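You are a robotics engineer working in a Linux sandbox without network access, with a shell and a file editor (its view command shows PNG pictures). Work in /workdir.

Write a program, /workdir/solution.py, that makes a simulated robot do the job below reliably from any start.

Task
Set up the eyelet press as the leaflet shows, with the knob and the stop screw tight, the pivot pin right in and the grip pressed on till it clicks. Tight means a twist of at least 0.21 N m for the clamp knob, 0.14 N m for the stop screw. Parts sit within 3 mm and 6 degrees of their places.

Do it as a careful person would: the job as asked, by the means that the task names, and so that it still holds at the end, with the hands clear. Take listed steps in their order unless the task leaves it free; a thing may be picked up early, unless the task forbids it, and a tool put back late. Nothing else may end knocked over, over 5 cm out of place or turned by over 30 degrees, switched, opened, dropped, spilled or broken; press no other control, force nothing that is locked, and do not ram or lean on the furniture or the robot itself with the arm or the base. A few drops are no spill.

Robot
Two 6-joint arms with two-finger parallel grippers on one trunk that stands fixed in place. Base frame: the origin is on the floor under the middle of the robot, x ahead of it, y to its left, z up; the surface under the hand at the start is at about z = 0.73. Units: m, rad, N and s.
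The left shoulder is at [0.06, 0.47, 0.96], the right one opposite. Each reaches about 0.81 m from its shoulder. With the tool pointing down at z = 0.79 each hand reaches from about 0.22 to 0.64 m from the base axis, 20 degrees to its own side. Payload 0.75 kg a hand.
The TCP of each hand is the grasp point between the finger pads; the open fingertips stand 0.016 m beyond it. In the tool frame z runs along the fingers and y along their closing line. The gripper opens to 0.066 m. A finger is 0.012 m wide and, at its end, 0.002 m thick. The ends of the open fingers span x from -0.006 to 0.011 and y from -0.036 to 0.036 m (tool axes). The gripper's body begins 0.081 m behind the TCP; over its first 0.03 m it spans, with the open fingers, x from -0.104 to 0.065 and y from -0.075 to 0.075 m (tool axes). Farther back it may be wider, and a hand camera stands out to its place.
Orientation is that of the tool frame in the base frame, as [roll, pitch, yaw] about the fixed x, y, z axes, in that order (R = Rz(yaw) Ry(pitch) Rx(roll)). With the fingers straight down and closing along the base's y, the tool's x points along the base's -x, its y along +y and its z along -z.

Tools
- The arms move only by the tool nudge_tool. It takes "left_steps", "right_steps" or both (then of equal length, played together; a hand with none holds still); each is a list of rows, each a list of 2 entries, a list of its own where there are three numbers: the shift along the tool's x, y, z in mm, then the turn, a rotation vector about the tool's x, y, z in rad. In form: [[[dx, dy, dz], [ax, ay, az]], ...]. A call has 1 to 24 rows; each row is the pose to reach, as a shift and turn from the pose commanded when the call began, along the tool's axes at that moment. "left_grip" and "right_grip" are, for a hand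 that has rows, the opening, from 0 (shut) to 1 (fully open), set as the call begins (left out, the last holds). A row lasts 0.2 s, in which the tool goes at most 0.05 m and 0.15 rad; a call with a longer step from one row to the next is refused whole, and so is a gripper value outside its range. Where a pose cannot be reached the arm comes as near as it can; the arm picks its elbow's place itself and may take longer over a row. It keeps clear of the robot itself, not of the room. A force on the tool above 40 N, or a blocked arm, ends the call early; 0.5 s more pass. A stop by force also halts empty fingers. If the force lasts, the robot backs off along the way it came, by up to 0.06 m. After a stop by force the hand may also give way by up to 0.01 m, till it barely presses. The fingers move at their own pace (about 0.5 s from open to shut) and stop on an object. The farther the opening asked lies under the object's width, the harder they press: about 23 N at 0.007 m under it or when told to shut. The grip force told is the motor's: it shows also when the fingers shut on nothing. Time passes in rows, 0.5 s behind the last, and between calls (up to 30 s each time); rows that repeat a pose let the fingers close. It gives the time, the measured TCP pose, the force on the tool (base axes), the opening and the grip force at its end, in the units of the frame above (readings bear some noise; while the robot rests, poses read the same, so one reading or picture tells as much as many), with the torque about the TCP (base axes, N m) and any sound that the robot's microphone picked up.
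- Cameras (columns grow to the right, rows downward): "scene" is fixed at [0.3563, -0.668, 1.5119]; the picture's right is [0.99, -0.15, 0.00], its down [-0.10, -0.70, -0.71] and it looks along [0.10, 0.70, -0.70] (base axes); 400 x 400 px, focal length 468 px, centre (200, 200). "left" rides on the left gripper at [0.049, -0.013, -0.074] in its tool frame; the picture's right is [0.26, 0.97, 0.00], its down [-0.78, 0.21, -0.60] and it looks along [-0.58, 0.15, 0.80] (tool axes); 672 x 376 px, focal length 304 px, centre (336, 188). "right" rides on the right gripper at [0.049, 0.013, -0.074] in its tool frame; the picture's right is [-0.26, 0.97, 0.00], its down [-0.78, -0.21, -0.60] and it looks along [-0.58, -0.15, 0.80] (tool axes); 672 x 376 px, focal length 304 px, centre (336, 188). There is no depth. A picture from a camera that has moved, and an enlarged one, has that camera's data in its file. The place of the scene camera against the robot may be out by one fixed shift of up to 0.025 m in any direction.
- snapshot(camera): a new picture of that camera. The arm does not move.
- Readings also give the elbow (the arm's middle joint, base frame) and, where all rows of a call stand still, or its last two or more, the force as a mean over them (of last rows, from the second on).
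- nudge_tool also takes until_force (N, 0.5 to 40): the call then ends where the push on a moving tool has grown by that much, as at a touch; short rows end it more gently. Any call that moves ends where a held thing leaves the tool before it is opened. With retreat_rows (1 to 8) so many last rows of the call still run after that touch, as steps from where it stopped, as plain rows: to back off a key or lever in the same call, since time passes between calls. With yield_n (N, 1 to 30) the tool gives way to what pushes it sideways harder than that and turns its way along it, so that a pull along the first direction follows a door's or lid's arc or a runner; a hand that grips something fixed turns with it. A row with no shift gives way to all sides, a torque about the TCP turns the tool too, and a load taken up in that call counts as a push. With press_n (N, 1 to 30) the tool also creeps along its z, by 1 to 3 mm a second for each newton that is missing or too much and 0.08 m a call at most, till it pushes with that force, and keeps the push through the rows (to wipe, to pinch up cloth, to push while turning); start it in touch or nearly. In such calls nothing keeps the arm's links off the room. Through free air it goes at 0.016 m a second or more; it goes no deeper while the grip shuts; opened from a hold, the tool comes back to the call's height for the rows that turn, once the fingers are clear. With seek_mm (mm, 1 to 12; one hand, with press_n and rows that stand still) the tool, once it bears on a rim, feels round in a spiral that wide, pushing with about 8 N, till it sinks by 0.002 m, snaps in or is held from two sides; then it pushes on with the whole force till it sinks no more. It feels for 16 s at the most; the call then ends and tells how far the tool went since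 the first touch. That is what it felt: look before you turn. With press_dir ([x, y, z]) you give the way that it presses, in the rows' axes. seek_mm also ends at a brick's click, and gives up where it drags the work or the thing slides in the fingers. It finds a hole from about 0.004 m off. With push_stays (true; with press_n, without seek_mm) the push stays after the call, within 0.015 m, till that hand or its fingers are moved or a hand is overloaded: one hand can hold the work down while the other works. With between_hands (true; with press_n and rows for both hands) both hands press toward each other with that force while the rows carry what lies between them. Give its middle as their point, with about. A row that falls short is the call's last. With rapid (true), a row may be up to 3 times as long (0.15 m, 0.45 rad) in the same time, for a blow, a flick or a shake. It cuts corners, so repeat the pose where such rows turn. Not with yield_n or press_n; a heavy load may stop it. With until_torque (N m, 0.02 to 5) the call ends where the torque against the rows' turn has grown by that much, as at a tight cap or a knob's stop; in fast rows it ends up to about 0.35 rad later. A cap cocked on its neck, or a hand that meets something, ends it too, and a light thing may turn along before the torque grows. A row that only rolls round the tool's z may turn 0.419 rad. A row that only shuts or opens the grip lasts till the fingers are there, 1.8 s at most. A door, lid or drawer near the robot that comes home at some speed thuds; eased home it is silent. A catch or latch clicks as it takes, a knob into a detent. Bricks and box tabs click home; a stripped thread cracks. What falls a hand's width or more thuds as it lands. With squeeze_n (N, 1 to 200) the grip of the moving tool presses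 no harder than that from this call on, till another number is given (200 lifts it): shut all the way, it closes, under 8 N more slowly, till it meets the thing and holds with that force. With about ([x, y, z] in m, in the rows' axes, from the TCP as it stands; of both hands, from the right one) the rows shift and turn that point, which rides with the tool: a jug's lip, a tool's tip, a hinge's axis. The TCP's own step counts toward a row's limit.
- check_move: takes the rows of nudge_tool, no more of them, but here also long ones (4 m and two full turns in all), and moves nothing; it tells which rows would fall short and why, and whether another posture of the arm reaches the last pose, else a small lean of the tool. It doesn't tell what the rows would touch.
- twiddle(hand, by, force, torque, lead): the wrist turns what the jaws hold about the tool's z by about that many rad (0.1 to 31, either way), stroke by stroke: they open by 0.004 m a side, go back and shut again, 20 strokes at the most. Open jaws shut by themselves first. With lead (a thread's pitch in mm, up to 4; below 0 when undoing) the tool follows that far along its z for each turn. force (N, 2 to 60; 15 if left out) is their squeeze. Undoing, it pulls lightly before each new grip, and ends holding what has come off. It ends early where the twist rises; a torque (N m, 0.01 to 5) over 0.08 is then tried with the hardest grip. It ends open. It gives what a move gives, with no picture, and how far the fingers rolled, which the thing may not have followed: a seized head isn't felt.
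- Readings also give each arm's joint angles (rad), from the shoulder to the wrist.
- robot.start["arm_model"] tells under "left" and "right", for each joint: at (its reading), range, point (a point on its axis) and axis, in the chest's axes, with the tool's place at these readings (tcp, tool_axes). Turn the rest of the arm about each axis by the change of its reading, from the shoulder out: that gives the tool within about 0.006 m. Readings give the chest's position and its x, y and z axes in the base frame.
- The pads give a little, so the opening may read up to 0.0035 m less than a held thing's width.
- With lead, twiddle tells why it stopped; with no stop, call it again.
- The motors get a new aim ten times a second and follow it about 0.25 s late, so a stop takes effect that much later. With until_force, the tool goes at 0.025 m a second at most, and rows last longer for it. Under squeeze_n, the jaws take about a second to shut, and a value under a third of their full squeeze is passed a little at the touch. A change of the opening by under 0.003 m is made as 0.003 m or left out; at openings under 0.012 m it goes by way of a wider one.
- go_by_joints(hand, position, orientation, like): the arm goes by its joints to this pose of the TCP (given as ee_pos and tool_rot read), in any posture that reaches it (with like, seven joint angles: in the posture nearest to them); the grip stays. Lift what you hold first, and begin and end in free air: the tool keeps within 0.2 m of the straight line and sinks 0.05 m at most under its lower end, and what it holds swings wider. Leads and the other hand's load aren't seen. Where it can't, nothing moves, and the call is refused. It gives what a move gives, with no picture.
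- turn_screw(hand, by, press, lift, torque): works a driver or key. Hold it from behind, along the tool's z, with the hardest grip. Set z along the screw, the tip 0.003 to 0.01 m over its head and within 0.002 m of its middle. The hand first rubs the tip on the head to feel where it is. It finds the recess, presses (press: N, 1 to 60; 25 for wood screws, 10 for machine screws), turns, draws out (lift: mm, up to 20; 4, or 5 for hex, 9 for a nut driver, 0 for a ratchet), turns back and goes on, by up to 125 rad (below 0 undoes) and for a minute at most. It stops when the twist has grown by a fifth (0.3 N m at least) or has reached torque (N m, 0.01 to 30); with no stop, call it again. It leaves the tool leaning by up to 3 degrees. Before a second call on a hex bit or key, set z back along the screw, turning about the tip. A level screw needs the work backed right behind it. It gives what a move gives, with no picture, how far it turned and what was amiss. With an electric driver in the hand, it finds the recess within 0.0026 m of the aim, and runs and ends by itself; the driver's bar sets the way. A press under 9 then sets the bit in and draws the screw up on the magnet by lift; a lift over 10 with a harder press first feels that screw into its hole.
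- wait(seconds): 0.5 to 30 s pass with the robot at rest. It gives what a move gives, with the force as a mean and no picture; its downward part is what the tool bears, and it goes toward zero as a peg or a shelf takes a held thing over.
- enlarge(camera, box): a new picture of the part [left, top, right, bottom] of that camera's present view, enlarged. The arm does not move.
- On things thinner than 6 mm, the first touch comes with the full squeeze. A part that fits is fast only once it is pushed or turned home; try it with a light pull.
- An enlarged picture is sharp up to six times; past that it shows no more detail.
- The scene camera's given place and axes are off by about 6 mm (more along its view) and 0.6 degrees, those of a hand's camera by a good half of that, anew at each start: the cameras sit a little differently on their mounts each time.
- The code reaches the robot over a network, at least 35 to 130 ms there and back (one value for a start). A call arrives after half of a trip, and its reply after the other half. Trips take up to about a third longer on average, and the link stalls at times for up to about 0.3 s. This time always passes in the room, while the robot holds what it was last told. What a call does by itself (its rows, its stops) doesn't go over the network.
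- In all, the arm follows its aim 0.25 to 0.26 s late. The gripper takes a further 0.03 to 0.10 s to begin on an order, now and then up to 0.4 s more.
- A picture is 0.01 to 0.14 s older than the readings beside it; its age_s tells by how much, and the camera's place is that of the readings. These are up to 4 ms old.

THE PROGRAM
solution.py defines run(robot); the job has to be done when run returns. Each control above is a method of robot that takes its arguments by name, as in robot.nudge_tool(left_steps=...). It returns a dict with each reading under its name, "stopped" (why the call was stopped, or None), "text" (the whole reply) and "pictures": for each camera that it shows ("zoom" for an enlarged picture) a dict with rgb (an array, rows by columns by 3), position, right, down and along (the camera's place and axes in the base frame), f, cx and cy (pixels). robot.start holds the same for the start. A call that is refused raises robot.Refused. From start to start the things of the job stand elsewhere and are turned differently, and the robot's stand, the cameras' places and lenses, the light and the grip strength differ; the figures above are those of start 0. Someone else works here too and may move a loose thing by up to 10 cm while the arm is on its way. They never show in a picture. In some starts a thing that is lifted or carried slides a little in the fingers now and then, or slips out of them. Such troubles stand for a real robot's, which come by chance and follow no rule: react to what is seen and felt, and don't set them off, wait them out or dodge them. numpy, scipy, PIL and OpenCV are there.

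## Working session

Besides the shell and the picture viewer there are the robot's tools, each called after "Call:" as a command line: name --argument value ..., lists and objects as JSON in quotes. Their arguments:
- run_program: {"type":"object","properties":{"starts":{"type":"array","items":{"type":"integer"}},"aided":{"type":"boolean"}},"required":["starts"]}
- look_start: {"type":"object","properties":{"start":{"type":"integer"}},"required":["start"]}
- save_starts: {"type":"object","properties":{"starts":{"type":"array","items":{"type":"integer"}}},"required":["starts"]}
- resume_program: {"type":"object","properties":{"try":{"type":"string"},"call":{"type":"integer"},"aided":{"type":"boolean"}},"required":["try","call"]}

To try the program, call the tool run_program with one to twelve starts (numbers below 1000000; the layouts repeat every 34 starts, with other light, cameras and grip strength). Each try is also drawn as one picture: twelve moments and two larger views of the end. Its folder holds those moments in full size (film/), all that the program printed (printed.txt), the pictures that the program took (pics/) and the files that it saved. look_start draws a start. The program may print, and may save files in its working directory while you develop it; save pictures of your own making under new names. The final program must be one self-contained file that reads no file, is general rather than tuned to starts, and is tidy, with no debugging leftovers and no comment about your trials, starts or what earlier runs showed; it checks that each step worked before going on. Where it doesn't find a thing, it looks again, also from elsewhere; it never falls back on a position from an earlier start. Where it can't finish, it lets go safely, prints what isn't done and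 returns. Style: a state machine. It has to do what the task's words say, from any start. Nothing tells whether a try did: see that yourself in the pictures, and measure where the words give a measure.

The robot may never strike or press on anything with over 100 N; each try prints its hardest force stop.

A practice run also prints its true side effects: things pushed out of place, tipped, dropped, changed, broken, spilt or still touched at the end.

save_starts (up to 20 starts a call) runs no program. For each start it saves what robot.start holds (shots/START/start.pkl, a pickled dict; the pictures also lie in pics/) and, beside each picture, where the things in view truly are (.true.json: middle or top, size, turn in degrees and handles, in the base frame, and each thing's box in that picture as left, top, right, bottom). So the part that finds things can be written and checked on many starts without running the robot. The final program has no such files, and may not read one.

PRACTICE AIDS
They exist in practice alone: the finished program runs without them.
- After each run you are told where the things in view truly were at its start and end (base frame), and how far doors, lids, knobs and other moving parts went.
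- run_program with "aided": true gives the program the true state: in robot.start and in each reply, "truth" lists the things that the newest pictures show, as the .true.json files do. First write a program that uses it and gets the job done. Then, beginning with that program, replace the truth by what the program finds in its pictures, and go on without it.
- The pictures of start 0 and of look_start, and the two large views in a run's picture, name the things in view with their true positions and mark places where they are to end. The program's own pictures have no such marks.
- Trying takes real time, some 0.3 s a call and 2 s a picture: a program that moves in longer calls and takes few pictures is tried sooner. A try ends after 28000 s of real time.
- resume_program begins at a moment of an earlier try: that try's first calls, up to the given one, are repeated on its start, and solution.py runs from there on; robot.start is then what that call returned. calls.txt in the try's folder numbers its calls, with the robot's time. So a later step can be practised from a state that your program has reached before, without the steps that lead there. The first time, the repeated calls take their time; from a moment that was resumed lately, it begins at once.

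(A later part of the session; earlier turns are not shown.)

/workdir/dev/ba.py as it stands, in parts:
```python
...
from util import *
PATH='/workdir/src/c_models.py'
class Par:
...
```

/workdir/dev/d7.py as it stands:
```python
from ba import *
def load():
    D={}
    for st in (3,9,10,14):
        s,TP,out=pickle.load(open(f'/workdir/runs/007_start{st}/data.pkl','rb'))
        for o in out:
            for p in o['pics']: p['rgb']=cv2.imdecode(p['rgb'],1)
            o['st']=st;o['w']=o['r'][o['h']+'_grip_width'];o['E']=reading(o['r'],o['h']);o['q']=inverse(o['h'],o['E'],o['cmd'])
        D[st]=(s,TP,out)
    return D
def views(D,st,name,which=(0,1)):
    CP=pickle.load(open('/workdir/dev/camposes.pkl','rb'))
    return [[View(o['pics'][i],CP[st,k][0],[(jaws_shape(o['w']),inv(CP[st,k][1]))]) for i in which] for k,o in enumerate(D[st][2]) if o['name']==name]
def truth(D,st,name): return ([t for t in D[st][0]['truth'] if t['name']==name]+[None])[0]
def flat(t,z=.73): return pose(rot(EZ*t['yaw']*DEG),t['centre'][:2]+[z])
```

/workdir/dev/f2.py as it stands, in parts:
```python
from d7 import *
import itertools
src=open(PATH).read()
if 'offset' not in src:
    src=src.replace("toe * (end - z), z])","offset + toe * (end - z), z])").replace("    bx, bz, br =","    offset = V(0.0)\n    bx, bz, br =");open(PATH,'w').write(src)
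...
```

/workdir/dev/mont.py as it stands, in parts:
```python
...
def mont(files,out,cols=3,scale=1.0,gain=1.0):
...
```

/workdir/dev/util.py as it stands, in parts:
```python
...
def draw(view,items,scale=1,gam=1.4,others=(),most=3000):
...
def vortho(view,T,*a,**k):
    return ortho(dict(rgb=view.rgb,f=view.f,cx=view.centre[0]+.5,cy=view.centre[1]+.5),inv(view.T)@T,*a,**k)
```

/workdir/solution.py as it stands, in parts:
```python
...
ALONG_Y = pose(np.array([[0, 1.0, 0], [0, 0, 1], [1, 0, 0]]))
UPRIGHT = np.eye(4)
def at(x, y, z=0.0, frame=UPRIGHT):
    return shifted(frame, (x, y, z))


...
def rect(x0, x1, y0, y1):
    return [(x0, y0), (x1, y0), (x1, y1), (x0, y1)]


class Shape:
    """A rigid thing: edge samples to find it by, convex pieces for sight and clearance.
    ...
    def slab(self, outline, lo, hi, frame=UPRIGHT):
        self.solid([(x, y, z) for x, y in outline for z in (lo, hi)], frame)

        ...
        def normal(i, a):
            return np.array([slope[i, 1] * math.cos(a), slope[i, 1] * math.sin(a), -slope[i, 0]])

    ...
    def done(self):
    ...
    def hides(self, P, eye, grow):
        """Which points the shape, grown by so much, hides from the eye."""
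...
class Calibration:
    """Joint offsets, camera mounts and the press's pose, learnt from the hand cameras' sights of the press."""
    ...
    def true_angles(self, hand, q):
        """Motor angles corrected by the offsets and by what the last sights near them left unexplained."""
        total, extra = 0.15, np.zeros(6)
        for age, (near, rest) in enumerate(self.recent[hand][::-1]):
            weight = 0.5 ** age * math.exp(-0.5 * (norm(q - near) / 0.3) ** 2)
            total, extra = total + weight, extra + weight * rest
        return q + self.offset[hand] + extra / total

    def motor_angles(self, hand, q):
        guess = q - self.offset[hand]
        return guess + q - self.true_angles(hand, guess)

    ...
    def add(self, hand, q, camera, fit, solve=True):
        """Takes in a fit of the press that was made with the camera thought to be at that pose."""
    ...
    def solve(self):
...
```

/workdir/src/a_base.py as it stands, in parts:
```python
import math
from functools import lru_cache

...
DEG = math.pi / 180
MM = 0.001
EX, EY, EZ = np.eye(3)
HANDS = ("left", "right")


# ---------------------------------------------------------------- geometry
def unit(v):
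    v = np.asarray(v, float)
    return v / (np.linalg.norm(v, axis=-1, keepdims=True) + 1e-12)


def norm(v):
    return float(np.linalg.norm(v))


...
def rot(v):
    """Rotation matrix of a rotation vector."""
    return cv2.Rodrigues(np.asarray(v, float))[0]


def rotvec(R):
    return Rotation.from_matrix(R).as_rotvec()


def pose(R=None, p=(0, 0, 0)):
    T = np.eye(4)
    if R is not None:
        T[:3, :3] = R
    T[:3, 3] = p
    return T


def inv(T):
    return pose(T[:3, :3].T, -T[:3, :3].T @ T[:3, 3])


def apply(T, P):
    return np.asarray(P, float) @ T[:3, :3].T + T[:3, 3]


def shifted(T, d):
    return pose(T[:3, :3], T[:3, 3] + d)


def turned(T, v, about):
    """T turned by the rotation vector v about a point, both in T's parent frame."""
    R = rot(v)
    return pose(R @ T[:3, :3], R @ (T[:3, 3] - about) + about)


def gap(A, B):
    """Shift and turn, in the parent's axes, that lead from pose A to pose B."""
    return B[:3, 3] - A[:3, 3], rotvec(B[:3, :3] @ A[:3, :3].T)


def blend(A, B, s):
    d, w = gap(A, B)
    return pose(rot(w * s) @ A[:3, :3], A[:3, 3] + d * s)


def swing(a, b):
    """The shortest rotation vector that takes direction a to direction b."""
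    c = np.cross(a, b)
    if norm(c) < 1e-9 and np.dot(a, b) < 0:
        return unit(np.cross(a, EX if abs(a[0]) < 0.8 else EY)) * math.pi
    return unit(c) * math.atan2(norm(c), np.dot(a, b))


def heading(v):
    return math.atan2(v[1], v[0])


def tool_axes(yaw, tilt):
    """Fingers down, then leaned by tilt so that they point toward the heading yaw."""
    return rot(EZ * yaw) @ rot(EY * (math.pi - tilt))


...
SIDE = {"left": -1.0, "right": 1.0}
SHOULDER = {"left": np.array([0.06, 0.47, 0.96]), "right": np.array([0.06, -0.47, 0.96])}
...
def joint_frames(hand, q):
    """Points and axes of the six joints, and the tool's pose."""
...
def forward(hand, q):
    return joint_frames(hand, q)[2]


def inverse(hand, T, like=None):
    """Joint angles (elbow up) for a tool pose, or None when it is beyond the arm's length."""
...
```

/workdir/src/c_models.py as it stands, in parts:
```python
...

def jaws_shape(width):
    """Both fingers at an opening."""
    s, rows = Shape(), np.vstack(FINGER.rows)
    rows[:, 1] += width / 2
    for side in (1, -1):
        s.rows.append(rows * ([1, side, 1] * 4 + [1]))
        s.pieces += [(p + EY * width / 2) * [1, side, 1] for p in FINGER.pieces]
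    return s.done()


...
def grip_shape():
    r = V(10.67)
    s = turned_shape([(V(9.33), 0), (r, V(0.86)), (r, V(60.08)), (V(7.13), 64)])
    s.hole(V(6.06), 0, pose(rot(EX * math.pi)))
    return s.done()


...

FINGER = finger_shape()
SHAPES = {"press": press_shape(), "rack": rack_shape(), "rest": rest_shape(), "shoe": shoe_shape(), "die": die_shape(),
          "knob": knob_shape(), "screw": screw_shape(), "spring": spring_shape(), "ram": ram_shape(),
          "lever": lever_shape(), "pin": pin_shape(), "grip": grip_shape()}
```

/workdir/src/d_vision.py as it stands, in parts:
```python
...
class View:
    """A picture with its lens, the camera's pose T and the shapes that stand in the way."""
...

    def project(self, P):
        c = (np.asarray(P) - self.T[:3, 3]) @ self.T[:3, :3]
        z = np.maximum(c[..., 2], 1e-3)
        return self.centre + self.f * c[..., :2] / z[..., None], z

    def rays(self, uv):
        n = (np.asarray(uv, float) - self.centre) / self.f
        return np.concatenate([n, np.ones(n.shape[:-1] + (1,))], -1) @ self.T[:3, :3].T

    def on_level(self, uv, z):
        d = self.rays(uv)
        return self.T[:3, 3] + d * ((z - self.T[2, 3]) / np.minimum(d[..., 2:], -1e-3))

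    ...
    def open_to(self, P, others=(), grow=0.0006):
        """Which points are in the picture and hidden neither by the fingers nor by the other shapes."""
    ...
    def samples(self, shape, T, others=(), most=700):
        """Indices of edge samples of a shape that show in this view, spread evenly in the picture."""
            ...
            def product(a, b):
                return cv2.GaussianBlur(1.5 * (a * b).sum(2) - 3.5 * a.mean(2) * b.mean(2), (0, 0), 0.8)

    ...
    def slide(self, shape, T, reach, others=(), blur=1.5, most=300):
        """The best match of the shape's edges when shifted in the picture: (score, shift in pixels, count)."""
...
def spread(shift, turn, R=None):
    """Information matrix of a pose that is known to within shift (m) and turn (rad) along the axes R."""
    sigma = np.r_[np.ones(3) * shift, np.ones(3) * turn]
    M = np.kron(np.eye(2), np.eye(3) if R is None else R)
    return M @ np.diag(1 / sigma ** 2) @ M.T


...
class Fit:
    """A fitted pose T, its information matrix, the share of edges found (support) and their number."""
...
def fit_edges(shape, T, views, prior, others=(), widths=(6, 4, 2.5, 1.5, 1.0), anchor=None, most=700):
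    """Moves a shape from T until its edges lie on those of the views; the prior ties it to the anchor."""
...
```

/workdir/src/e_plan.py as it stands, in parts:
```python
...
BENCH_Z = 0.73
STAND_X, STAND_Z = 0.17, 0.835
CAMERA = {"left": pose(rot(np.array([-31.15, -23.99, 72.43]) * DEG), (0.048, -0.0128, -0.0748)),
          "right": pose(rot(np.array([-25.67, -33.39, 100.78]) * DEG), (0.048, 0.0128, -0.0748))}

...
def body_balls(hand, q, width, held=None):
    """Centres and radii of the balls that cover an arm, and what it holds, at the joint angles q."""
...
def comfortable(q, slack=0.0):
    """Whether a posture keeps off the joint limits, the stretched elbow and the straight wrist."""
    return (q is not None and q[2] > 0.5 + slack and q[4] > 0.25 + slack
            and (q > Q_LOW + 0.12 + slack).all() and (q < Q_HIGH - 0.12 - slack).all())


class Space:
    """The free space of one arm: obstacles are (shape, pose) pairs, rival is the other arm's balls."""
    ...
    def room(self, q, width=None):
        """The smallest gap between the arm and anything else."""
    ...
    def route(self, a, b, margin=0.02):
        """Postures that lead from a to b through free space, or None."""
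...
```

```bash
cd /workdir && sed -i 's/(0.048, -0.0128, -0.0748)/(0.0478, -0.0132, -0.0745)/; s/(0.048, 0.0128, -0.0748)/(0.0483, 0.0124, -0.0753)/' src/e_plan.py && python3 - <<'E'
p='/workdir/src/c_models.py';s=open(p).read()
s=s.replace('def jaws_shape(width):','@lru_cache(maxsize=32)\ndef jaws_shape(width):')
open(p,'w').write(s)
p='/workdir/src/a_base.py';s=open(p).read()
s=s.replace('import math\n','import itertools\nimport math\n')
open(p,'w').write(s)
E
cat > src/g_arm.py <<'E'


# -------------------------------------------------------------------- arms

OPEN = 0.066
PARKED = np.array([-0.5, -0.5, 2.0, 0.0, 1.6, 0.0])
# A joint rests off its command by: a constant, a share of its load, its friction, and friction that grows with the load.
LAG = np.array([[0, 0, 4, 0], [4, 2.6, 11, 1.4], [0, 2.2, 4, 1.8], [0, 8, 4.5, 3], [0, 6, 6, 2], [0, 0, 5, 0]]) * MM
LAG_SPREAD = np.array([[1, 0, 1, 0], [3, 0.7, 3, 0.4], [4, 1.5, 3, 0.8], [1, 3, 1, 2], [1, 4, 1, 2], [1, 1, 1, 1]]) * MM
LAG_NOISE = np.array([1.3, 1.7, 2.2, 3.5, 3.0, 3.5]) * MM


class Trouble(Exception):
    """A step did not go as planned."""


def joint_load(hand, q):
    """Torque of the arm's own weight about each joint."""
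    P, axes, T = joint_frames(hand, q)
    torque = np.zeros(6)
    for last, mass, centre in ((2, 0.8, 0.3 * P[1] + 0.7 * P[2]), (3, 0.75, (P[2] + P[4]) / 2),
                               (5, 0.12, P[4] + 0.045 * T[:3, 2]), (6, 0.7, apply(T, (-0.012, 0, -0.11)))):
        torque[:last] += 9.81 * mass * np.cross(centre - P[:last], axes[:last])[:, 2]
    return torque


def lag_terms(hand, q, way):
    load = joint_load(hand, q)
    return np.c_[np.ones(6), load, -way, -way * np.abs(load)]


class Arm:
    """One arm. It is told true joint angles and leads its soft joints by as much as they lag."""

    def __init__(self, robot, hand, calibration):
        self.robot, self.hand, self.calibration = robot, hand, calibration
        self.lag, self.doubt = LAG.copy(), np.array([np.diag(s ** 2) for s in LAG_SPREAD])
        self.way, self.command, self.opening = np.zeros(6), None, OPEN
        self.q = np.delete(robot.start[hand + "_joint angles"], 2)
        self.read(robot.start)
        self.aim = self.q

    def read(self, reply):
        self.reply, self.width = reply, round(float(reply[self.hand + "_grip_width"]), 4)
        R = Rotation.from_euler("xyz", reply[self.hand + "_tool_rot"]).as_matrix()
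        self.q = np.delete(reply[self.hand + "_joint angles"], 2)
        self.read_pose(pose(R, reply[self.hand + "_ee_pos"]))

    def read_pose(self, T):
        q = inverse(self.hand, T, self.q)
        if q is not None and np.abs(q - self.q).max() < 0.2:
            self.q = q

    def angles(self):
        return self.calibration.true_angles(self.hand, self.q)

    def tool(self):
        return forward(self.hand, self.angles())

    def camera(self):
        return self.tool() @ self.calibration.mount[self.hand]

    def jump(self, command):
        """Sets the motors' command outright."""
        T = forward(self.hand, command)
        self.read(self.robot.go_by_joints(hand=self.hand, position=T[:3, 3].tolist(), like=np.insert(command, 2, 0).tolist(),
                                          orientation=Rotation.from_matrix(T[:3, :3]).as_euler("xyz").tolist()))
        self.command, self.aim, self.way = command, self.q, np.zeros(6)

    def relax(self):
        """Commands the arm to where it is, so that it presses on nothing."""
        self.jump(self.q - (lag_terms(self.hand, self.q, np.zeros(6)) * self.lag).sum(1))

    def send(self, commands, **options):
        """Plays motor commands as rows; tells why they were cut short, if they were."""
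        if self.command is None:
            self.relax()
        poses, last = [], self.command
        for command in commands:
            d, w = gap(forward(self.hand, last), forward(self.hand, command))
            n = int(max(norm(d) / 0.045, norm(w) / 0.135)) + 1
            poses += list(np.linspace(last, command, n + 1)[1:])
            last = command
        for first in range(0, len(poses), 24):
            back, batch = inv(forward(self.hand, self.command)), poses[first:first + 24]
            steps = [back @ forward(self.hand, q) for q in batch]
            rows = [[(T[:3, 3] / MM).tolist(), rotvec(T[:3, :3]).tolist()] for T in steps]
            self.read(self.robot.nudge_tool(**{self.hand + "_steps": rows, self.hand + "_grip": self.opening / OPEN}, **options))
            self.command = batch[-1]
            reason = self.reply["stopped"]
            if reason:
                self.relax()
                return reason
        return None

    def follow(self, path, pace=0.035, free=True, **options):
        """Goes through true postures, so far a row; a free move, one that touches nothing, teaches the lag."""
        start = self.q if free else self.aim
        commands, last = [], start
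        for posture in path:
            posture = self.calibration.motor_angles(self.hand, posture)
            n = int(norm((posture - last) * [0.5, 0.55, 0.45, 0.28, 0.3, 0.28]) / pace) + 1
            for k, q in enumerate(np.linspace(last, posture, n + 1)[1:]):
                way = np.clip(self.way + (posture - last) / n / LAG_NOISE, -1, 1)
                if np.abs(way - self.way)[:3].max() > 1 and norm(posture - last) / n > 0.006:
                    here = q - (posture - last) / n
                    commands.append(here - (lag_terms(self.hand, here, 0.8 * way) * self.lag).sum(1))
                self.way = way
                commands.append(q - (lag_terms(self.hand, q, way) * self.lag).sum(1))
            last = posture
        before = commands[-2] if len(commands) > 1 else self.command if self.command is not None else commands[-1]
        end = commands.pop()
        self.aim = last
        reason = self.send(commands + [before + (end - before) * s for s in (0.6, 0.88, 1, 1)], **options)
        if free and reason:
            raise Trouble("the " + self.hand + " arm was stopped: " + str(reason))
        if free:
            self.learn(norm(last - start))
        return reason

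    def learn(self, travel):
        terms = lag_terms(self.hand, self.q, self.way)
        for j in range(6):
            self.doubt[j, 0, 0] += (LAG_SPREAD[j, 0] * (0.35 + min(travel, 1))) ** 2
            gain = self.doubt[j] @ terms[j] / (terms[j] @ self.doubt[j] @ terms[j] + LAG_NOISE[j] ** 2)
            self.lag[j] += gain * np.clip(self.q[j] - self.aim[j], -0.015, 0.015)
            self.doubt[j] -= np.outer(gain, terms[j] @ self.doubt[j])
        self.lag = np.clip(self.lag, LAG - 5 * LAG_SPREAD, LAG + 5 * LAG_SPREAD)

    def postures(self, poses, start=None):
        """True joint angles along straight lines through the poses."""
        q = self.calibration.true_angles(self.hand, self.aim) if start is None else start
        path, last = [], forward(self.hand, q)
        for T in poses:
            d, w = gap(last, T)
            n = int(max(norm(d) / 0.015, norm(w) / 0.1)) + 1
            for i in range(1, n + 1):
                ahead = inverse(self.hand, blend(last, T, i / n), q)
                if ahead is None or np.abs(ahead - q).max() > 0.9 or not comfortable(ahead, -0.1):
                    raise Trouble("the " + self.hand + " arm cannot follow a line")
                path.append(q := ahead)
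            last = T
        return path

    def line(self, *poses, pace=0.008, free=True, **options):
        return self.follow(self.postures(poses, self.angles() if free else None), pace, free, **options)

    def settle(self, T, point=(0, 0, 0.008), limit=0.0006, tries=5):
        """Repeats a move until a point of the tool is within limit (one, or one for each base axis) of its place."""
        for _ in range(tries):
            if norm((apply(T, point) - apply(self.tool(), point)) / limit) < 1 and norm(gap(T, self.tool())[1]) < DEG:
                return
            self.line(T)

    def grip(self, opening, squeeze=200):
        if self.command is None:
            self.relax()
        self.opening = min(opening, OPEN)
        self.send([self.command] * 3, squeeze_n=squeeze)
E
cat > src/i_sight.py <<'E'


# ----------------------------------------------------------------- looking

GAZE = unit([0, -0.22, 1])
MIDDLE = np.array([0.46, 0.02, BENCH_Z])


def camera_pose(picture):
    axes = np.c_[picture["right"], picture["down"], picture["along"]]
    return pose(Rotation.from_matrix(axes).as_matrix(), picture["position"])


def tints(rgb, neutral):
    """Brightness, redness and yellowness of pixels, as logarithms against the bench's colour."""
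    r, g, b = np.moveaxis(np.log((np.asarray(rgb, np.float32) + 6) / (neutral + 6)), -1, 0)
    return (r + g + b) / 3, r - g, g - b


def bench_colour(view):
    """The commonest pale colour in the upper, free part of a picture."""
    pixels = cv2.resize(view.rgb[:200], None, fx=0.125, fy=0.125, interpolation=cv2.INTER_AREA).reshape(-1, 3)
    level, red, yellow = tints(pixels, np.array([90, 98, 108], np.float32))
    place = np.c_[level * 0.25, red, yellow]
    crowd = np.exp(-cdist(place, place, "sqeuclidean") / 0.004).sum(1)
    return pixels[(crowd * np.exp(-(red ** 2 + yellow ** 2) / 0.05 - np.minimum(level + 0.5, 0) ** 2 / 0.1)).argmax()].astype(np.float32)


def blobs(mask, least, close=3):
    """Centre and area of each patch of a mask, the largest first."""
    mask = cv2.morphologyEx(mask.astype(np.uint8), cv2.MORPH_CLOSE, np.ones((close, close), np.uint8))
    _, _, stats, centres = cv2.connectedComponentsWithStats(mask)
    return sorted(((c, s[4]) for c, s in zip(centres[1:], stats[1:]) if s[4] >= least), key=lambda b: -b[1])


def slid(view, shape, T, reach, others=(), blur=2.0, most=200):
    """Score and pose of a shape after it is swung about the camera to where its edges match best."""
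    score, shift, _ = view.slide(shape, T, reach, others, blur, most)
    uv = view.project(apply(T, shape.middle))[0]
    return score, turned(T, swing(unit(view.rays(uv)), unit(view.rays(uv + shift))), view.T[:3, 3])


def best_of(scored, n):
    return [item[1] for item in sorted(scored, key=lambda item: -item[0])[:n]]


class Cell:
    """The two arms, and what is known about the things before them."""

    def __init__(self, robot):
        self.robot, self.calibration = robot, Calibration()
        self.arms = {hand: Arm(robot, hand, self.calibration) for hand in HANDS}
        self.things, self.held, self.neutral = {}, {}, {}
        self.rng = np.random.default_rng(0)

    def obstacles(self, without=()):
        known = dict(self.things)
        if self.calibration.press is None:
            known["unknown"] = pose(None, MIDDLE)
        else:
            known["press"] = self.calibration.press
        return [(SHAPES[name], T) for name, T in known.items() if name not in without]

    def held_points(self, hand):
        if hand not in self.held:
            return None
        name, T = self.held[hand]
        return apply(T, SHAPES[name].P[::len(SHAPES[name].P) // 120])

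    def space(self, hand, without=(), alone=False):
        other = self.arms[OTHER[hand]]
        rival = None if alone else body_balls(other.hand, other.angles(), other.width, self.held_points(other.hand))
        return Space(hand, self.obstacles(without), self.arms[hand].width, self.held_points(hand), rival)

    def travel(self, hand, q, margin=0.025):
        """Takes an arm to a posture through free space."""
        path = self.space(hand).route(self.arms[hand].angles(), q, margin)
        if path is None:
            raise Trouble("the " + hand + " arm finds no free way")
        self.arms[hand].follow(path)

    def park(self, hand):
        if norm(self.arms[hand].angles() - PARKED) > 0.2:
            self.travel(hand, PARKED)

    def look(self, hand, point=None, radius=0.05):
        """A picture from a hand's camera, enlarged round a point if one is given."""
        arm = self.arms[hand]
        if point is None:
            picture = self.robot.snapshot(camera=hand)["pictures"][hand]
        else:
            lens = self.robot.start["pictures"][hand]
            size, c = np.array(lens["rgb"].shape[1::-1]), apply(inv(arm.camera()), point)
            depth = max(c[2], 0.02)
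            span = np.rint(size * np.clip(2 * radius * lens["f"] / depth / size[1], 1 / 6, 1))
            corner = np.clip(np.rint(np.array([lens["cx"], lens["cy"]]) + lens["f"] * c[:2] / depth - span / 2), 0, size - span)
            picture = self.robot.enlarge(camera=hand, box=np.r_[corner, corner + span].astype(int).tolist())["pictures"]["zoom"]
        arm.read_pose(camera_pose(picture) @ inv(CAMERA[hand]))
        return View(picture, arm.camera(), [(jaws_shape(arm.width), inv(self.calibration.mount[hand]))])

    def screens(self, hand, without=()):
        """Everything that may stand between a hand's camera and what it looks at."""
        other = self.arms[OTHER[hand]]
        held = [(SHAPES[name], self.arms[h].tool() @ T) for h, (name, T) in self.held.items() if name not in without]
        solid = self.obstacles(tuple(without) + ("unknown", "clutter", "backdrop"))
        return solid + held + [(jaws_shape(other.width), other.tool()), (SHAPES["palm"], other.tool())]

    def vantage(self, hand, point, distance, side=EZ, firmness=3.0, without=(), room=0.035):
        """A posture from which the hand's camera sees a point, as nearly as may be from that side."""
        mount, here, options = self.calibration.mount[hand], self.arms[hand].angles(), []
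        for _ in range(1500):
            R = tool_axes(heading(point - SHOULDER[hand]) + self.rng.uniform(-1.7, 1.7), self.rng.uniform(-0.6, 1.6))
            R = R @ rot(EZ * self.rng.normal() * 0.8)
            sight, stretch = R @ mount[:3, :3] @ GAZE, self.rng.uniform(-0.1, 0.9) ** 3
            q = inverse(hand, pose(R, point - R @ mount[:3, 3] - sight * distance * (1 + stretch)))
            if comfortable(q, 0.05):
                options.append((firmness * norm(sight + unit(side)) + 2 * stretch + 0.25 * norm(q - here), q))
        space, screens = self.space(hand), self.screens(hand, without)
        around = point + np.vstack([np.eye(3), -np.eye(3)[:2]]) * 0.006
        for _, q in sorted(options, key=lambda option: option[0]):
            eye = (forward(hand, q) @ mount)[:3, 3]
            if space.room(q) > room and not any(s.hides(apply(inv(T), around), apply(inv(T), eye), 0).any() for s, T in screens):
                return q
        return None

    def visit(self, hand, *args, **options):
        q = self.vantage(hand, *args, **options)
        if q is not None:
            self.travel(hand, q)
        return q is not None

    def measure_mount(self, hand, views):
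        """Finds where the camera sits on the hand from how it sees the fingers."""
        jaws = jaws_shape(self.arms[hand].width)
        views = [view.moved(CAMERA[hand], ()) for view in views]
        fit = max((fit_edges(jaws, pose(None, d), views, spread(0.004, 0.005), (), (12, 7, 4, 2), UPRIGHT, 200)
                   for d in itertools.product((-0.003, 0.003), repeat=3)), key=lambda f: f.support)
        fit = fit_edges(jaws, fit.T, views, spread(0.005, 0.006), (), (2, 1.5, 1), UPRIGHT)
        if fit.support > 0.4:
            self.calibration.mount[hand] = inv(fit.T) @ CAMERA[hand]
            self.calibration.mount_seen[hand] = (self.calibration.mount[hand], spread(0.0003, 0.004))
        note("mount", hand, fit.support, fit.T[:3, 3] / MM)

    def search_press(self, hand, view):
        """Tries the press on each large blue patch of a picture."""
        press, fits = SHAPES["press"], [Fit(UPRIGHT)]
        _, red, yellow = tints(cv2.blur(view.rgb, (3, 3)), self.neutral[hand])
        for centre, _ in blobs((red < -0.2) & (yellow < -0.08), 250)[:3]:
            spot, guesses = view.on_level(centre, BENCH_Z + 0.045), []
            if norm(spot - MIDDLE) < 0.45:
                for yaw in np.arange(-64, 73, 8) * DEG:
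                    R = rot(EZ * yaw)
                    guesses.append(slid(view, press, pose(R, spot - R @ (-0.005, 0.025, 0.045)), 30))
                fits += [fit_edges(press, T, [view], spread(0.02, 0.08), (), (8, 6, 4, 3, 2, 1.5, 1), most=400)
                         for T in best_of(guesses, 5)]
        return max(fits, key=lambda f: f.support * min(1, f.count / 200))

    def sight_press(self, hand, views, rough=False):
        """Fits the press in pictures taken from one posture and so corrects the calibration and the pictures' pose."""
        arm, press, T = self.arms[hand], SHAPES["press"], self.calibration.press
        others = self.screens(hand, ["press"])
        fit = fit_edges(press, T, views[:1], spread(0.003, 0.012), others, (5, 3, 2), most=400)
        if rough or fit.support < 0.55:
            eye, axis = views[0].T[:3, 3], views[0].T[:3, 2]
            guesses = [slid(views[0], press, shifted(turned(T, axis * roll * DEG, eye), axis * depth), 55 if rough else 25, others, 2.5)
                       for roll in ((-7.5, -5, -2.5, 0, 2.5, 5, 7.5) if rough else (0,)) for depth in (-0.01, 0, 0.01)]
            fit = max([fit] + [fit_edges(press, G, views[:1], spread(0.02, 0.08), others, (8, 6, 4, 3, 2), most=400)
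                               for G in best_of(guesses, 4 if rough else 2)], key=lambda f: f.support)
        fit = fit_edges(press, fit.T, views, spread(0.005, 0.03), others, (2.5, 1.5, 1))
        good = fit.support > 0.5 and fit.count > 100
        note("press", hand, fit.support, fit.count, (apply(fit.T, (0, 0, 0.08)) - apply(T, (0, 0, 0.08))) / MM)
        show("press", views[0], [(press, fit.T)], others, not good)
        if good:
            self.calibration.add(hand, arm.q, views[0].T, fit)
            for view in views:
                view.T = arm.camera()
        return good

    def find_press(self, hand):
        """Looks down on the bench from high up until the press is made out."""
        views = []
        for x, y in ((0, 0), (0, -0.15), (0, 0.15), (-0.1, 0), (0.08, 0)):
            spot = MIDDLE + (x, y, 0) if self.calibration.press is None else self.calibration.press[:3, 3] + (x / 2, y / 2, 0)
            if self.visit(hand, spot, 0.44, (-0.35, -0.15 * SIDE[hand], 1), without=["press"]):
                views.append(self.look(hand))
                self.neutral[hand] = bench_colour(views[-1])
                self.measure_mount(hand, views[-2:] + [View(self.robot.start["pictures"][hand], UPRIGHT)])
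                view = views[-1].moved(self.arms[hand].camera(), [(jaws_shape(OPEN), inv(self.calibration.mount[hand]))])
                fit = self.search_press(hand, view)
                note("search", hand, fit.support, fit.count)
                show("search", view, [(SHAPES["press"], fit.T)])
                if fit.support > 0.52 and fit.count > 150:
                    self.calibration.add(hand, self.arms[hand].q, view.T, fit)
                    return
        raise Trouble("the press was not found")

    def calibrate(self, hand):
        """Views the press from several sides, from afar at first."""
        seen, views = 0, []
        for distance, side in ((0.4, (-0.8, 0.5, 1)), (0.36, (0, 0.6, 1)), (0.33, (-0.7, -0.3, 1)), (0.28, (-0.1, 0, 1)),
                               (0.26, (-0.2, 1.2, 1)), (0.24, (-1.2, 0.8, 1)), (0.24, (-1.1, -0.3, 1))):
            spot = apply(self.calibration.press, (-0.01, 0.01, 0.07))
            if self.visit(hand, spot, distance, np.multiply(side, (1, -SIDE[hand], 1)), without=["press"], room=0.045):
                views.append(self.look(hand))
                seen += self.sight_press(hand, views[-1:], rough=seen < 3)
        if seen < 4:
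            raise Trouble("the " + hand + " camera does not make out the press")
        self.measure_mount(hand, views[-5:])
        self.calibration.solve()
E
python3 - <<'E'
p='/workdir/src/d_vision.py';s=open(p).read()
s=s.replace('''    def project(self, P):''','''    def moved(self, T, screens):
        view = copy.copy(self)
        view.T, view.screens = T, list(screens)
        return view

    def project(self, P):''')
open(p,'w').write(s)
p='/workdir/src/a_base.py';s=open(p).read()
s=s.replace('import itertools\n','import copy\nimport itertools\n').replace('HANDS = ("left", "right")\n','HANDS = ("left", "right")\nOTHER = {"left": "right", "right": "left"}\n')
open(p,'w').write(s)
p='/workdir/src/c_models.py';s=open(p).read()
s=s.replace('''FINGER = finger''','''def boxes_shape(*boxes):
    s = Shape()
    for box in boxes:
        s.slab(rect(*box[:4]), *box[4:])
    return s.done()


def backdrop_shape():
    """The room behind the press that is left alone until the leaflet's stand has been seen."""
    s = Shape()
    s.slab([(0, 90), (280, 250), (280, 500), (0, 500)], -800, 800, ALONG_Y)
    return s.done()


FINGER = finger''').replace('''"grip": grip_shape()}''','''"grip": grip_shape(), "backdrop": backdrop_shape(),
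          "unknown": boxes_shape((-300, 500, -700, 700, 0, 190), (220, 500, -700, 700, 0, 280)),
          "clutter": boxes_shape((-300, 500, -700, 700, 0, 125)),
          "palm": boxes_shape((-35, 35, -75, 75, -110, -81), (-35, 35, -35, 35, -220, -100), (-110, -35, -30, 30, -150, -90),
                              (35, 68, -28, 28, -97, -68))}''')
open(p,'w').write(s)
E
cat > dev/hooks.py <<'E'

# ---- dev hooks
import os,time,pickle,traceback
np.set_printoptions(precision=2,suppress=True,linewidth=170)
class DEV: calls=0;t0=time.time();n=0;log=open('log.txt','w',buffering=1);truth={};simt=0;rt=0
def note(*a):
    print('[%d]'%DEV.calls,*[('%.3g'%v if abs(v)<100 else '%.1f'%v) if isinstance(v,(float,np.floating)) else v for v in a],file=DEV.log)
def show(tag,view,items=(),others=(),on=True):
    if not on: return
    im=(255*(view.rgb/255.)**(1/1.5)).astype(np.uint8)
    cols=[(255,255,0),(0,255,0),(255,0,255),(0,255,255),(255,0,0),(255,255,255)]
    for k,(shape,T) in enumerate(items):
        for u,v in np.rint(view.project(apply(T,shape.P[view.samples(shape,T,others,3000)]))[0]).astype(int): im[v,u]=cols[k%6]
    os.makedirs('dbg',exist_ok=True);DEV.n+=1;cv2.imwrite('dbg/%04d_%03d_%s.jpg'%(DEV.calls,DEV.n,tag),im[...,::-1],[1,92])
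class Spy:
    def __init__(s,r): s.__dict__['r']=r
    def __getattr__(s,k):
        a=getattr(s.r,k)
        if k in('start','Refused'): return a
        def f(**kw):
            DEV.calls+=1;t=time.time();r=a(**kw);DEV.rt+=time.time()-t
            for t in r.get('truth') or []: DEV.truth[t['name']]=t
            if r.get('stopped'): note('STOPPED',k,r['stopped'])
            if k not in('snapshot','enlarge'):
                ex=[l for l in r['text'].split('\n') if not l.startswith(('time_s','left_','right_','chest','left joints','right joints'))]
                if ex: note('TEXT',ex)
            return r
        return f
def dump(cell,tag,extra=None):
    r=cell.robot;cell.robot=None
    for a in cell.arms.values(): a.robot=None
    d=dict(cell={k:v for k,v in vars(cell).items() if k not in('arms','calibration','robot')},cal=vars(cell.calibration),arms={h:{k:v for k,v in vars(a).items() if k not in('robot','calibration','reply')} for h,a in cell.arms.items()},extra=extra,calls=DEV.calls,start=r.start)
    pickle.dump(d,open('state_%s.pkl'%tag,'wb'));note('DUMP',tag,'real',round(time.time()-DEV.t0),'robot',round(DEV.rt))
    cell.robot=r
    for a in cell.arms.values(): a.robot=r
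def restore(robot,cls,path):
    d=pickle.load(open(path,'rb'));robot.r.start=d['start'];cell=cls(robot)
    vars(cell).update(d['cell']);vars(cell.calibration).update(d['cal'])
    for h in HANDS: vars(cell.arms[h]).update(d['arms'][h])
    DEV.calls=d['calls'];return cell,d['extra']
E
cat > dev/t6.py <<'E'
def run(robot):
    robot=Spy(robot);c=Cell(robot);out=[]
    def keep(tag,h,v): out.append(dict(tag=tag,h=h,rgb=cv2.imencode('.png',v.rgb)[1],f=v.f,cx=v.centre[0]+.5,cy=v.centre[1]+.5,T=v.T,w=c.arms[h].width,other=c.arms[OTHER[h]].tool(),oq=c.arms[OTHER[h]].angles()))
    c.park('right')
    for h in HANDS:
        c.find_press(h);c.things={'clutter':pose(None,MIDDLE),'backdrop':c.calibration.press};c.calibrate(h)
        for x,y in ((.3,.38),(.55,.38),(.55,.14),(.3,.14)) if h=='left' else ((.3,-.1),(.55,-.1),(.55,-.33),(.3,-.33)):
            if c.visit(h,np.array([x,y,.73]),.36,without=['press']):
                v=c.look(h);keep('survey',h,v)
                for n in ('eyelet die','clamp knob','stop screw','return spring'):
                    if n in DEV.truth and v.open_to(np.array([DEV.truth[n]['centre']]))[0] and norm(np.array(DEV.truth[n]['centre'])-(x,y,.73))<.2: keep(n,h,c.look(h,np.array(DEV.truth[n]['centre']),.04))
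        if c.visit(h,apply(c.calibration.press,(.2,.05,.1)),.5,(-1,-.3*SIDE[h],.7),without=['press']): keep('leaflet',h,c.look(h))
        if c.visit(h,np.array([.17,0,.8]),.35,(.3,-.5*SIDE[h],1),without=['press']): keep('stand',h,c.look(h))
        c.park(h)
    dump(c,'cal',DEV.truth)
    if os.getcwd().endswith('start0'):
        for roll in (0,1.5,-1.5):
            T=pose(tool_axes(-1.0,1.1)@rot(EZ*roll),(.42,.0,1.1));c.park('right');c.travel('left',inverse('left',T))
            for side in ((0,-.3,1),(-1,-.6,0),(1,-1,.2)):
                q=None
                c.screens=lambda *a:[]
                if c.visit('right',apply(T,(-.015,0,-.1)),.3,side): keep('hand','right',c.look('right'))
    pickle.dump((out,vars(c.calibration),DEV.truth),open('data.pkl','wb'))
E
cat src/*.py dev/hooks.py dev/t6.py > solution.py; python3 - <<'E'
import runpy,os;os.chdir('/tmp');runpy.run_path('/workdir/solution.py')
E
```

```text
(no output)
```

Call:
run_program --starts '[0]' --aided true

```text
start 0: the program ran to its end; ended at 284 s after 114 calls; force stops 0; side effects: none; picture: runs/010_start0/film.png
truly, at the start (base frame, m): die shoe middle [0.449, 0.027, 0.735], turned 37.0 degrees; eyelet die middle [0.529, 0.167, 0.742], turned 111.0 degrees; return spring middle [0.346, 0.043, 0.743], turned 83.0 degrees; press ram middle [0.462, 0.241, 0.797], turned -72.0 degrees; press lever middle [0.574, -0.23, 0.762], turned -171.0 degrees; pivot pin middle [0.483, -0.241, 0.755], turned -46.0 degrees; clamp knob middle [0.541, 0.322, 0.744], turned 20.0 degrees; stop screw middle [0.427, 0.302, 0.741], turned 154.0 degrees; lever grip middle [0.558, -0.314, 0.759], turned -46.0 degrees; tooling rack middle [0.411, 0.196, 0.752], turned -72.0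 degrees; lever rest middle [0.549, -0.261, 0.742], turned -46.0 degrees
truly, at the end (base frame, m): die shoe middle [0.449, 0.027, 0.735], turned 37.0 degrees; eyelet die middle [0.529, 0.167, 0.742], turned 111.0 degrees; return spring middle [0.346, 0.043, 0.743], turned 83.0 degrees; press lever middle [0.574, -0.23, 0.762], turned -171.0 degrees; pivot pin middle [0.483, -0.241, 0.755], turned -46.0 degrees; lever grip middle [0.558, -0.314, 0.759], turned -46.0 degrees; tooling rack middle [0.411, 0.196, 0.752], turned -72.0 degrees
```

```bash
cd /workdir && cut -c1-150 runs/010_start0/log.txt | head -40; cat > dev/d10.py <<'E'
from ba import *
def load(path):
    out,cal,tr=pickle.load(open(path+'/data.pkl','rb'))
    for o in out:
        o['rgb']=cv2.imdecode(o['rgb'],1);o['v']=View(o,o['T'],[(jaws_shape(o['w']),inv(cal['mount'][o['h']]))])
    return out,cal,tr
E
cat > dev/v13.py <<'E'
from d10 import *
out,cal,tr=load('runs/010_start0');ims=[]
for o in out:
    if o['tag']=='hand':
        v=o['v'];im=draw(v,[(jaws_shape(.066),o['other'])],gam=2)
        P,r=body_balls('left',o['oq'],.066);uv,z=v.project(P)
        for c,a in zip(uv,r*v.f/z):
            if 0<a<200: cv2.circle(im,tuple(c.astype(int)),int(a),(255,0,0))
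        ims.append(im[:330,110:560])
mont(ims,'pics/m.png',3)
E
rm pics/m*.png; python3 dev/v13.py
```

```text
[6] mount left 0.691 [-0.41 -2.07  2.06]
[6] search left 0.607 310
[8] press left 0.57 535 [-0.93 -4.12 -0.04]
[10] press left 0.63 442 [-2.82  0.62 -0.03]
[13] press left 0.654 581 [ 1.34 -1.38  1.1 ]
[15] press left 0.611 554 [ 0.04 -0.64 -0.62]
[17] press left 0.682 370 [-2.24  0.39 -0.94]
[19] press left 0.604 534 [ 0.12 -1.33 -0.51]
[21] press left 0.655 542 [ 0.08 -0.24 -0.21]
[21] mount left 0.695 [-0.41 -2.09  2.01]
[44] mount right 0.743 [ 0.47 -0.36  4.1 ]
[44] search right 0.706 303
[46] press right 0.717 574 [-1.59  2.36  0.18]
[48] press right 0.733 549 [ 0.18 -0.41  0.79]
[51] press right 0.674 565 [-0.56 -1.41 -0.08]
[53] press right 0.678 528 [ 0.43 -0.62 -0.48]
[56] press right 0.734 560 [0.04 0.04 0.61]
[58] press right 0.713 573 [ 0.9  -0.72  0.75]
[61] press right 0.675 569 [-0.42  0.2  -0.24]
[61] mount right 0.768 [ 0.46 -0.35  4.07]
[76] DUMP cal real 88 robot 81
```

View /workdir/pics/m.png

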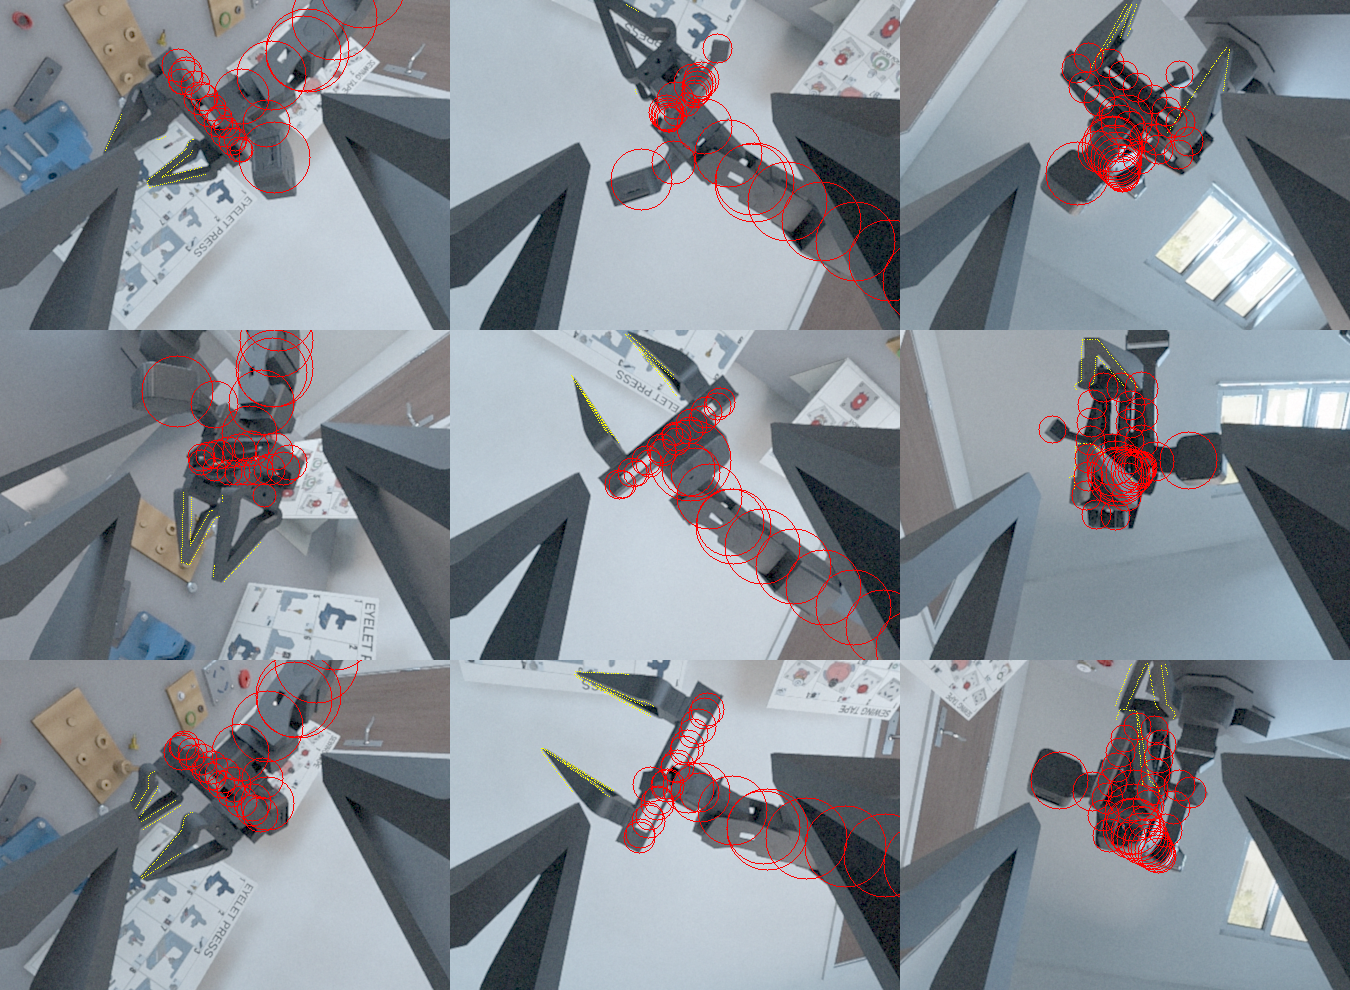

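```bash
cd /workdir && cat > dev/v13.py <<'E'
from d10 import *
out,cal,tr=load('runs/010_start0');H=[o for o in out if o['tag']=='hand']
for o in H: print(apply(inv(o['other']),o['T'][:3,3])*1000)
ims=[vortho(H[1]['v'],H[1]['other'],(0,0,0),EX,EZ,(-130,90),(-210,20),2.4,2.4),vortho(H[8]['v'],H[8]['other'],(0,0,-95),EX,EY,(-130,90),(-115,115),2.4,2.6)]
mont(ims,'pics/m.png',2)
mont([draw(o['v'],[(SHAPES['press'],cal['press'])]) for o in out if o['tag'] in('leaflet','stand')],'pics/m2.png',2,.8)
E
rm pics/m*.png; python3 dev/v13.py
```

```text
[-216.95 -223.93 -114.58]
[ -29.61 -299.68 -116.13]
[-159.32  -34.16  160.3 ]
[-142.02  250.19   -3.91]
[-311.54   19.85 -121.35]
[-33.51  94.51 189.11]
[ 185.74 -224.05  -62.2 ]
[285.9   -6.56 -87.47]
[  32.88 -170.    144.93]
```

View /workdir/pics/m.png

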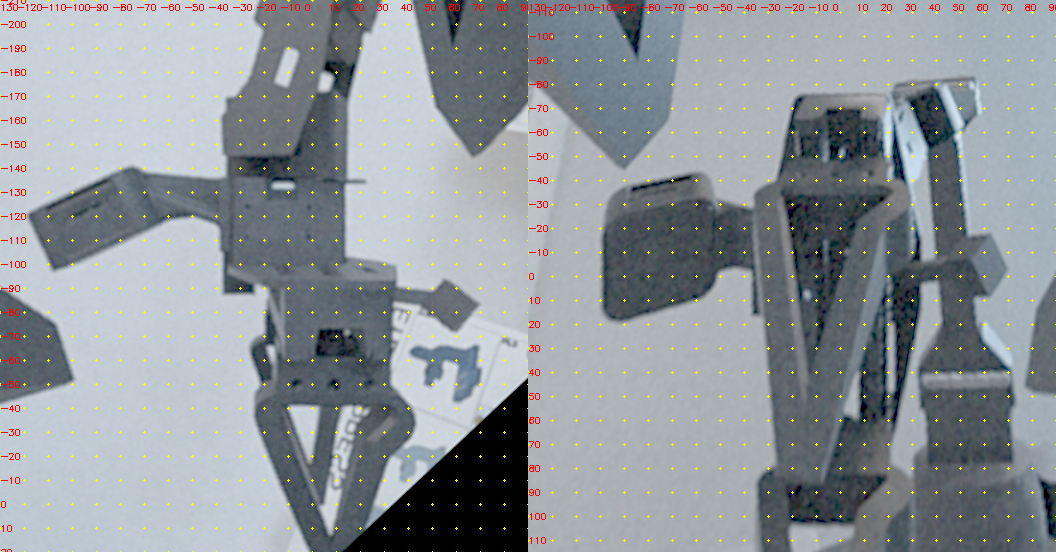

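View /workdir/pics/m2.png

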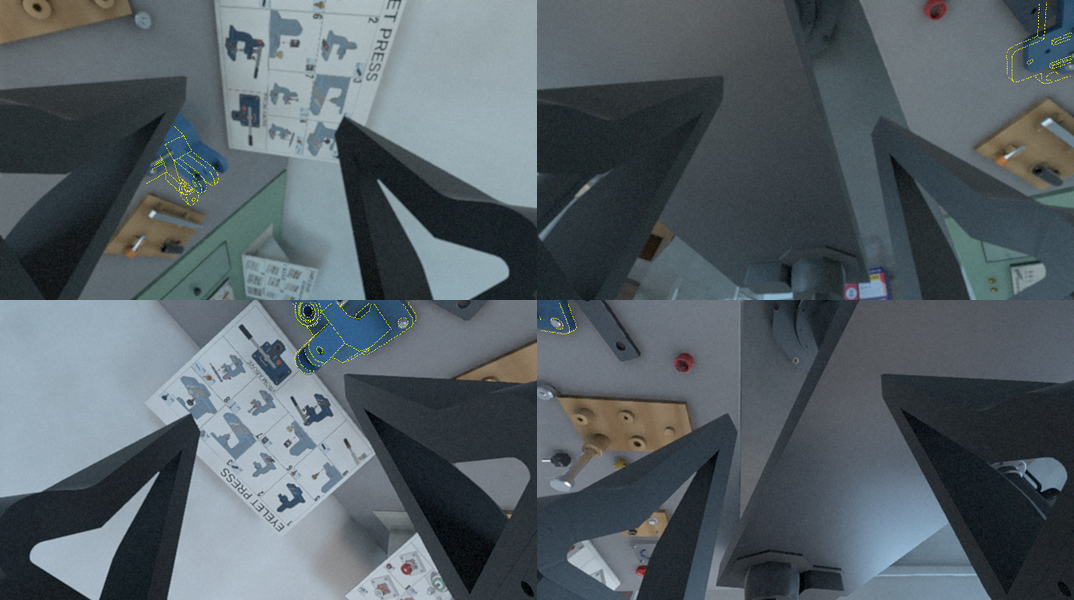

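```bash
cd /workdir && cat > dev/v13.py <<'E'
from d10 import *
out,cal,tr=load('runs/010_start0');H=[o for o in out if o['tag']=='stand']
for o in H: print(o['T'][:3,3]*1000,inverse(o['h'],o['T']@inv(cal['mount'][o['h']])))
v=H[0]['v'];print(v.on_level(np.array([[785-537,0],[850-537,250],[795-537,0],[868-537,250],[845-537,0],[900-537,120]])/.8,.833)*1000,v.on_level(np.array([935-537,10])/.8,.743)*1000)
v=H[1]['v'];print(v.on_level(np.array([[853-537,0],[730-537,280],[838-537,0],[718-537,280],[740-537,0],[740-537,200]])/.8,.833)*1000)
mont([draw(o['v'],[(SHAPES['press'],cal['press'])],gam=2) for o in H[:1]],'pics/m.png',1,1.3)
E
rm pics/m*.png; python3 dev/v13.py
```

```text
[ 236.83  159.68 1112.46] [ 1.11  0.11  1.51  0.11  1.51 -0.99]
[ 257.23 -144.35 1111.37] [ 1.09  0.18  1.42  0.11  1.55 -1.16]
[[ 184.91  121.56  833.  ]
 [ 171.92 -406.51  833.  ]
 [ 194.65  119.03  833.  ]
 [ 213.38 -411.68  833.  ]
 [ 242.61  106.55  833.  ]
 [ 291.48  -50.63  833.  ]] [355.54  48.87 743.  ]
[[ 176.38 -132.07  833.  ]
 [ 144.    545.52  833.  ]
 [ 190.33 -126.04  833.  ]
 [ 173.46  552.42  833.  ]
 [ 278.74  -87.79  833.  ]
 [ 202.38  212.28  833.  ]]
```

View /workdir/pics/m.png

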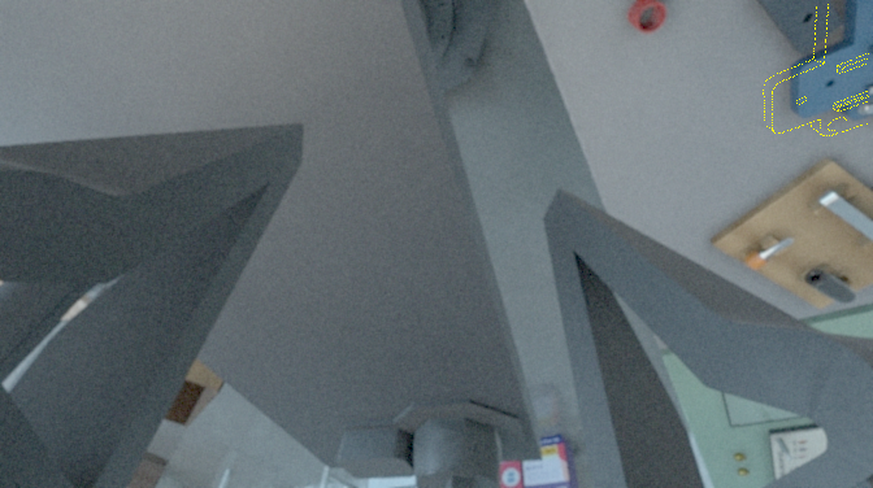

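```bash
cd /workdir && cat > dev/v13.py <<'E'
from d10 import *
from d7 import flat
out,cal,tr=load('runs/010_start0');H=[o for o in out if o['tag']=='stand'][1:]+[o for o in out if o['tag']=='survey'][1:6]
mont([draw(o['v'],[(SHAPES['press'],cal['press']),(SHAPES['rack'],flat(tr['tooling rack'])),(SHAPES['rest'],flat(tr['lever rest']))],gam=2) for o in H],'pics/m.png',2,.9)
E
rm pics/m*.png; python3 dev/v13.py
```

```text
(no output)
```

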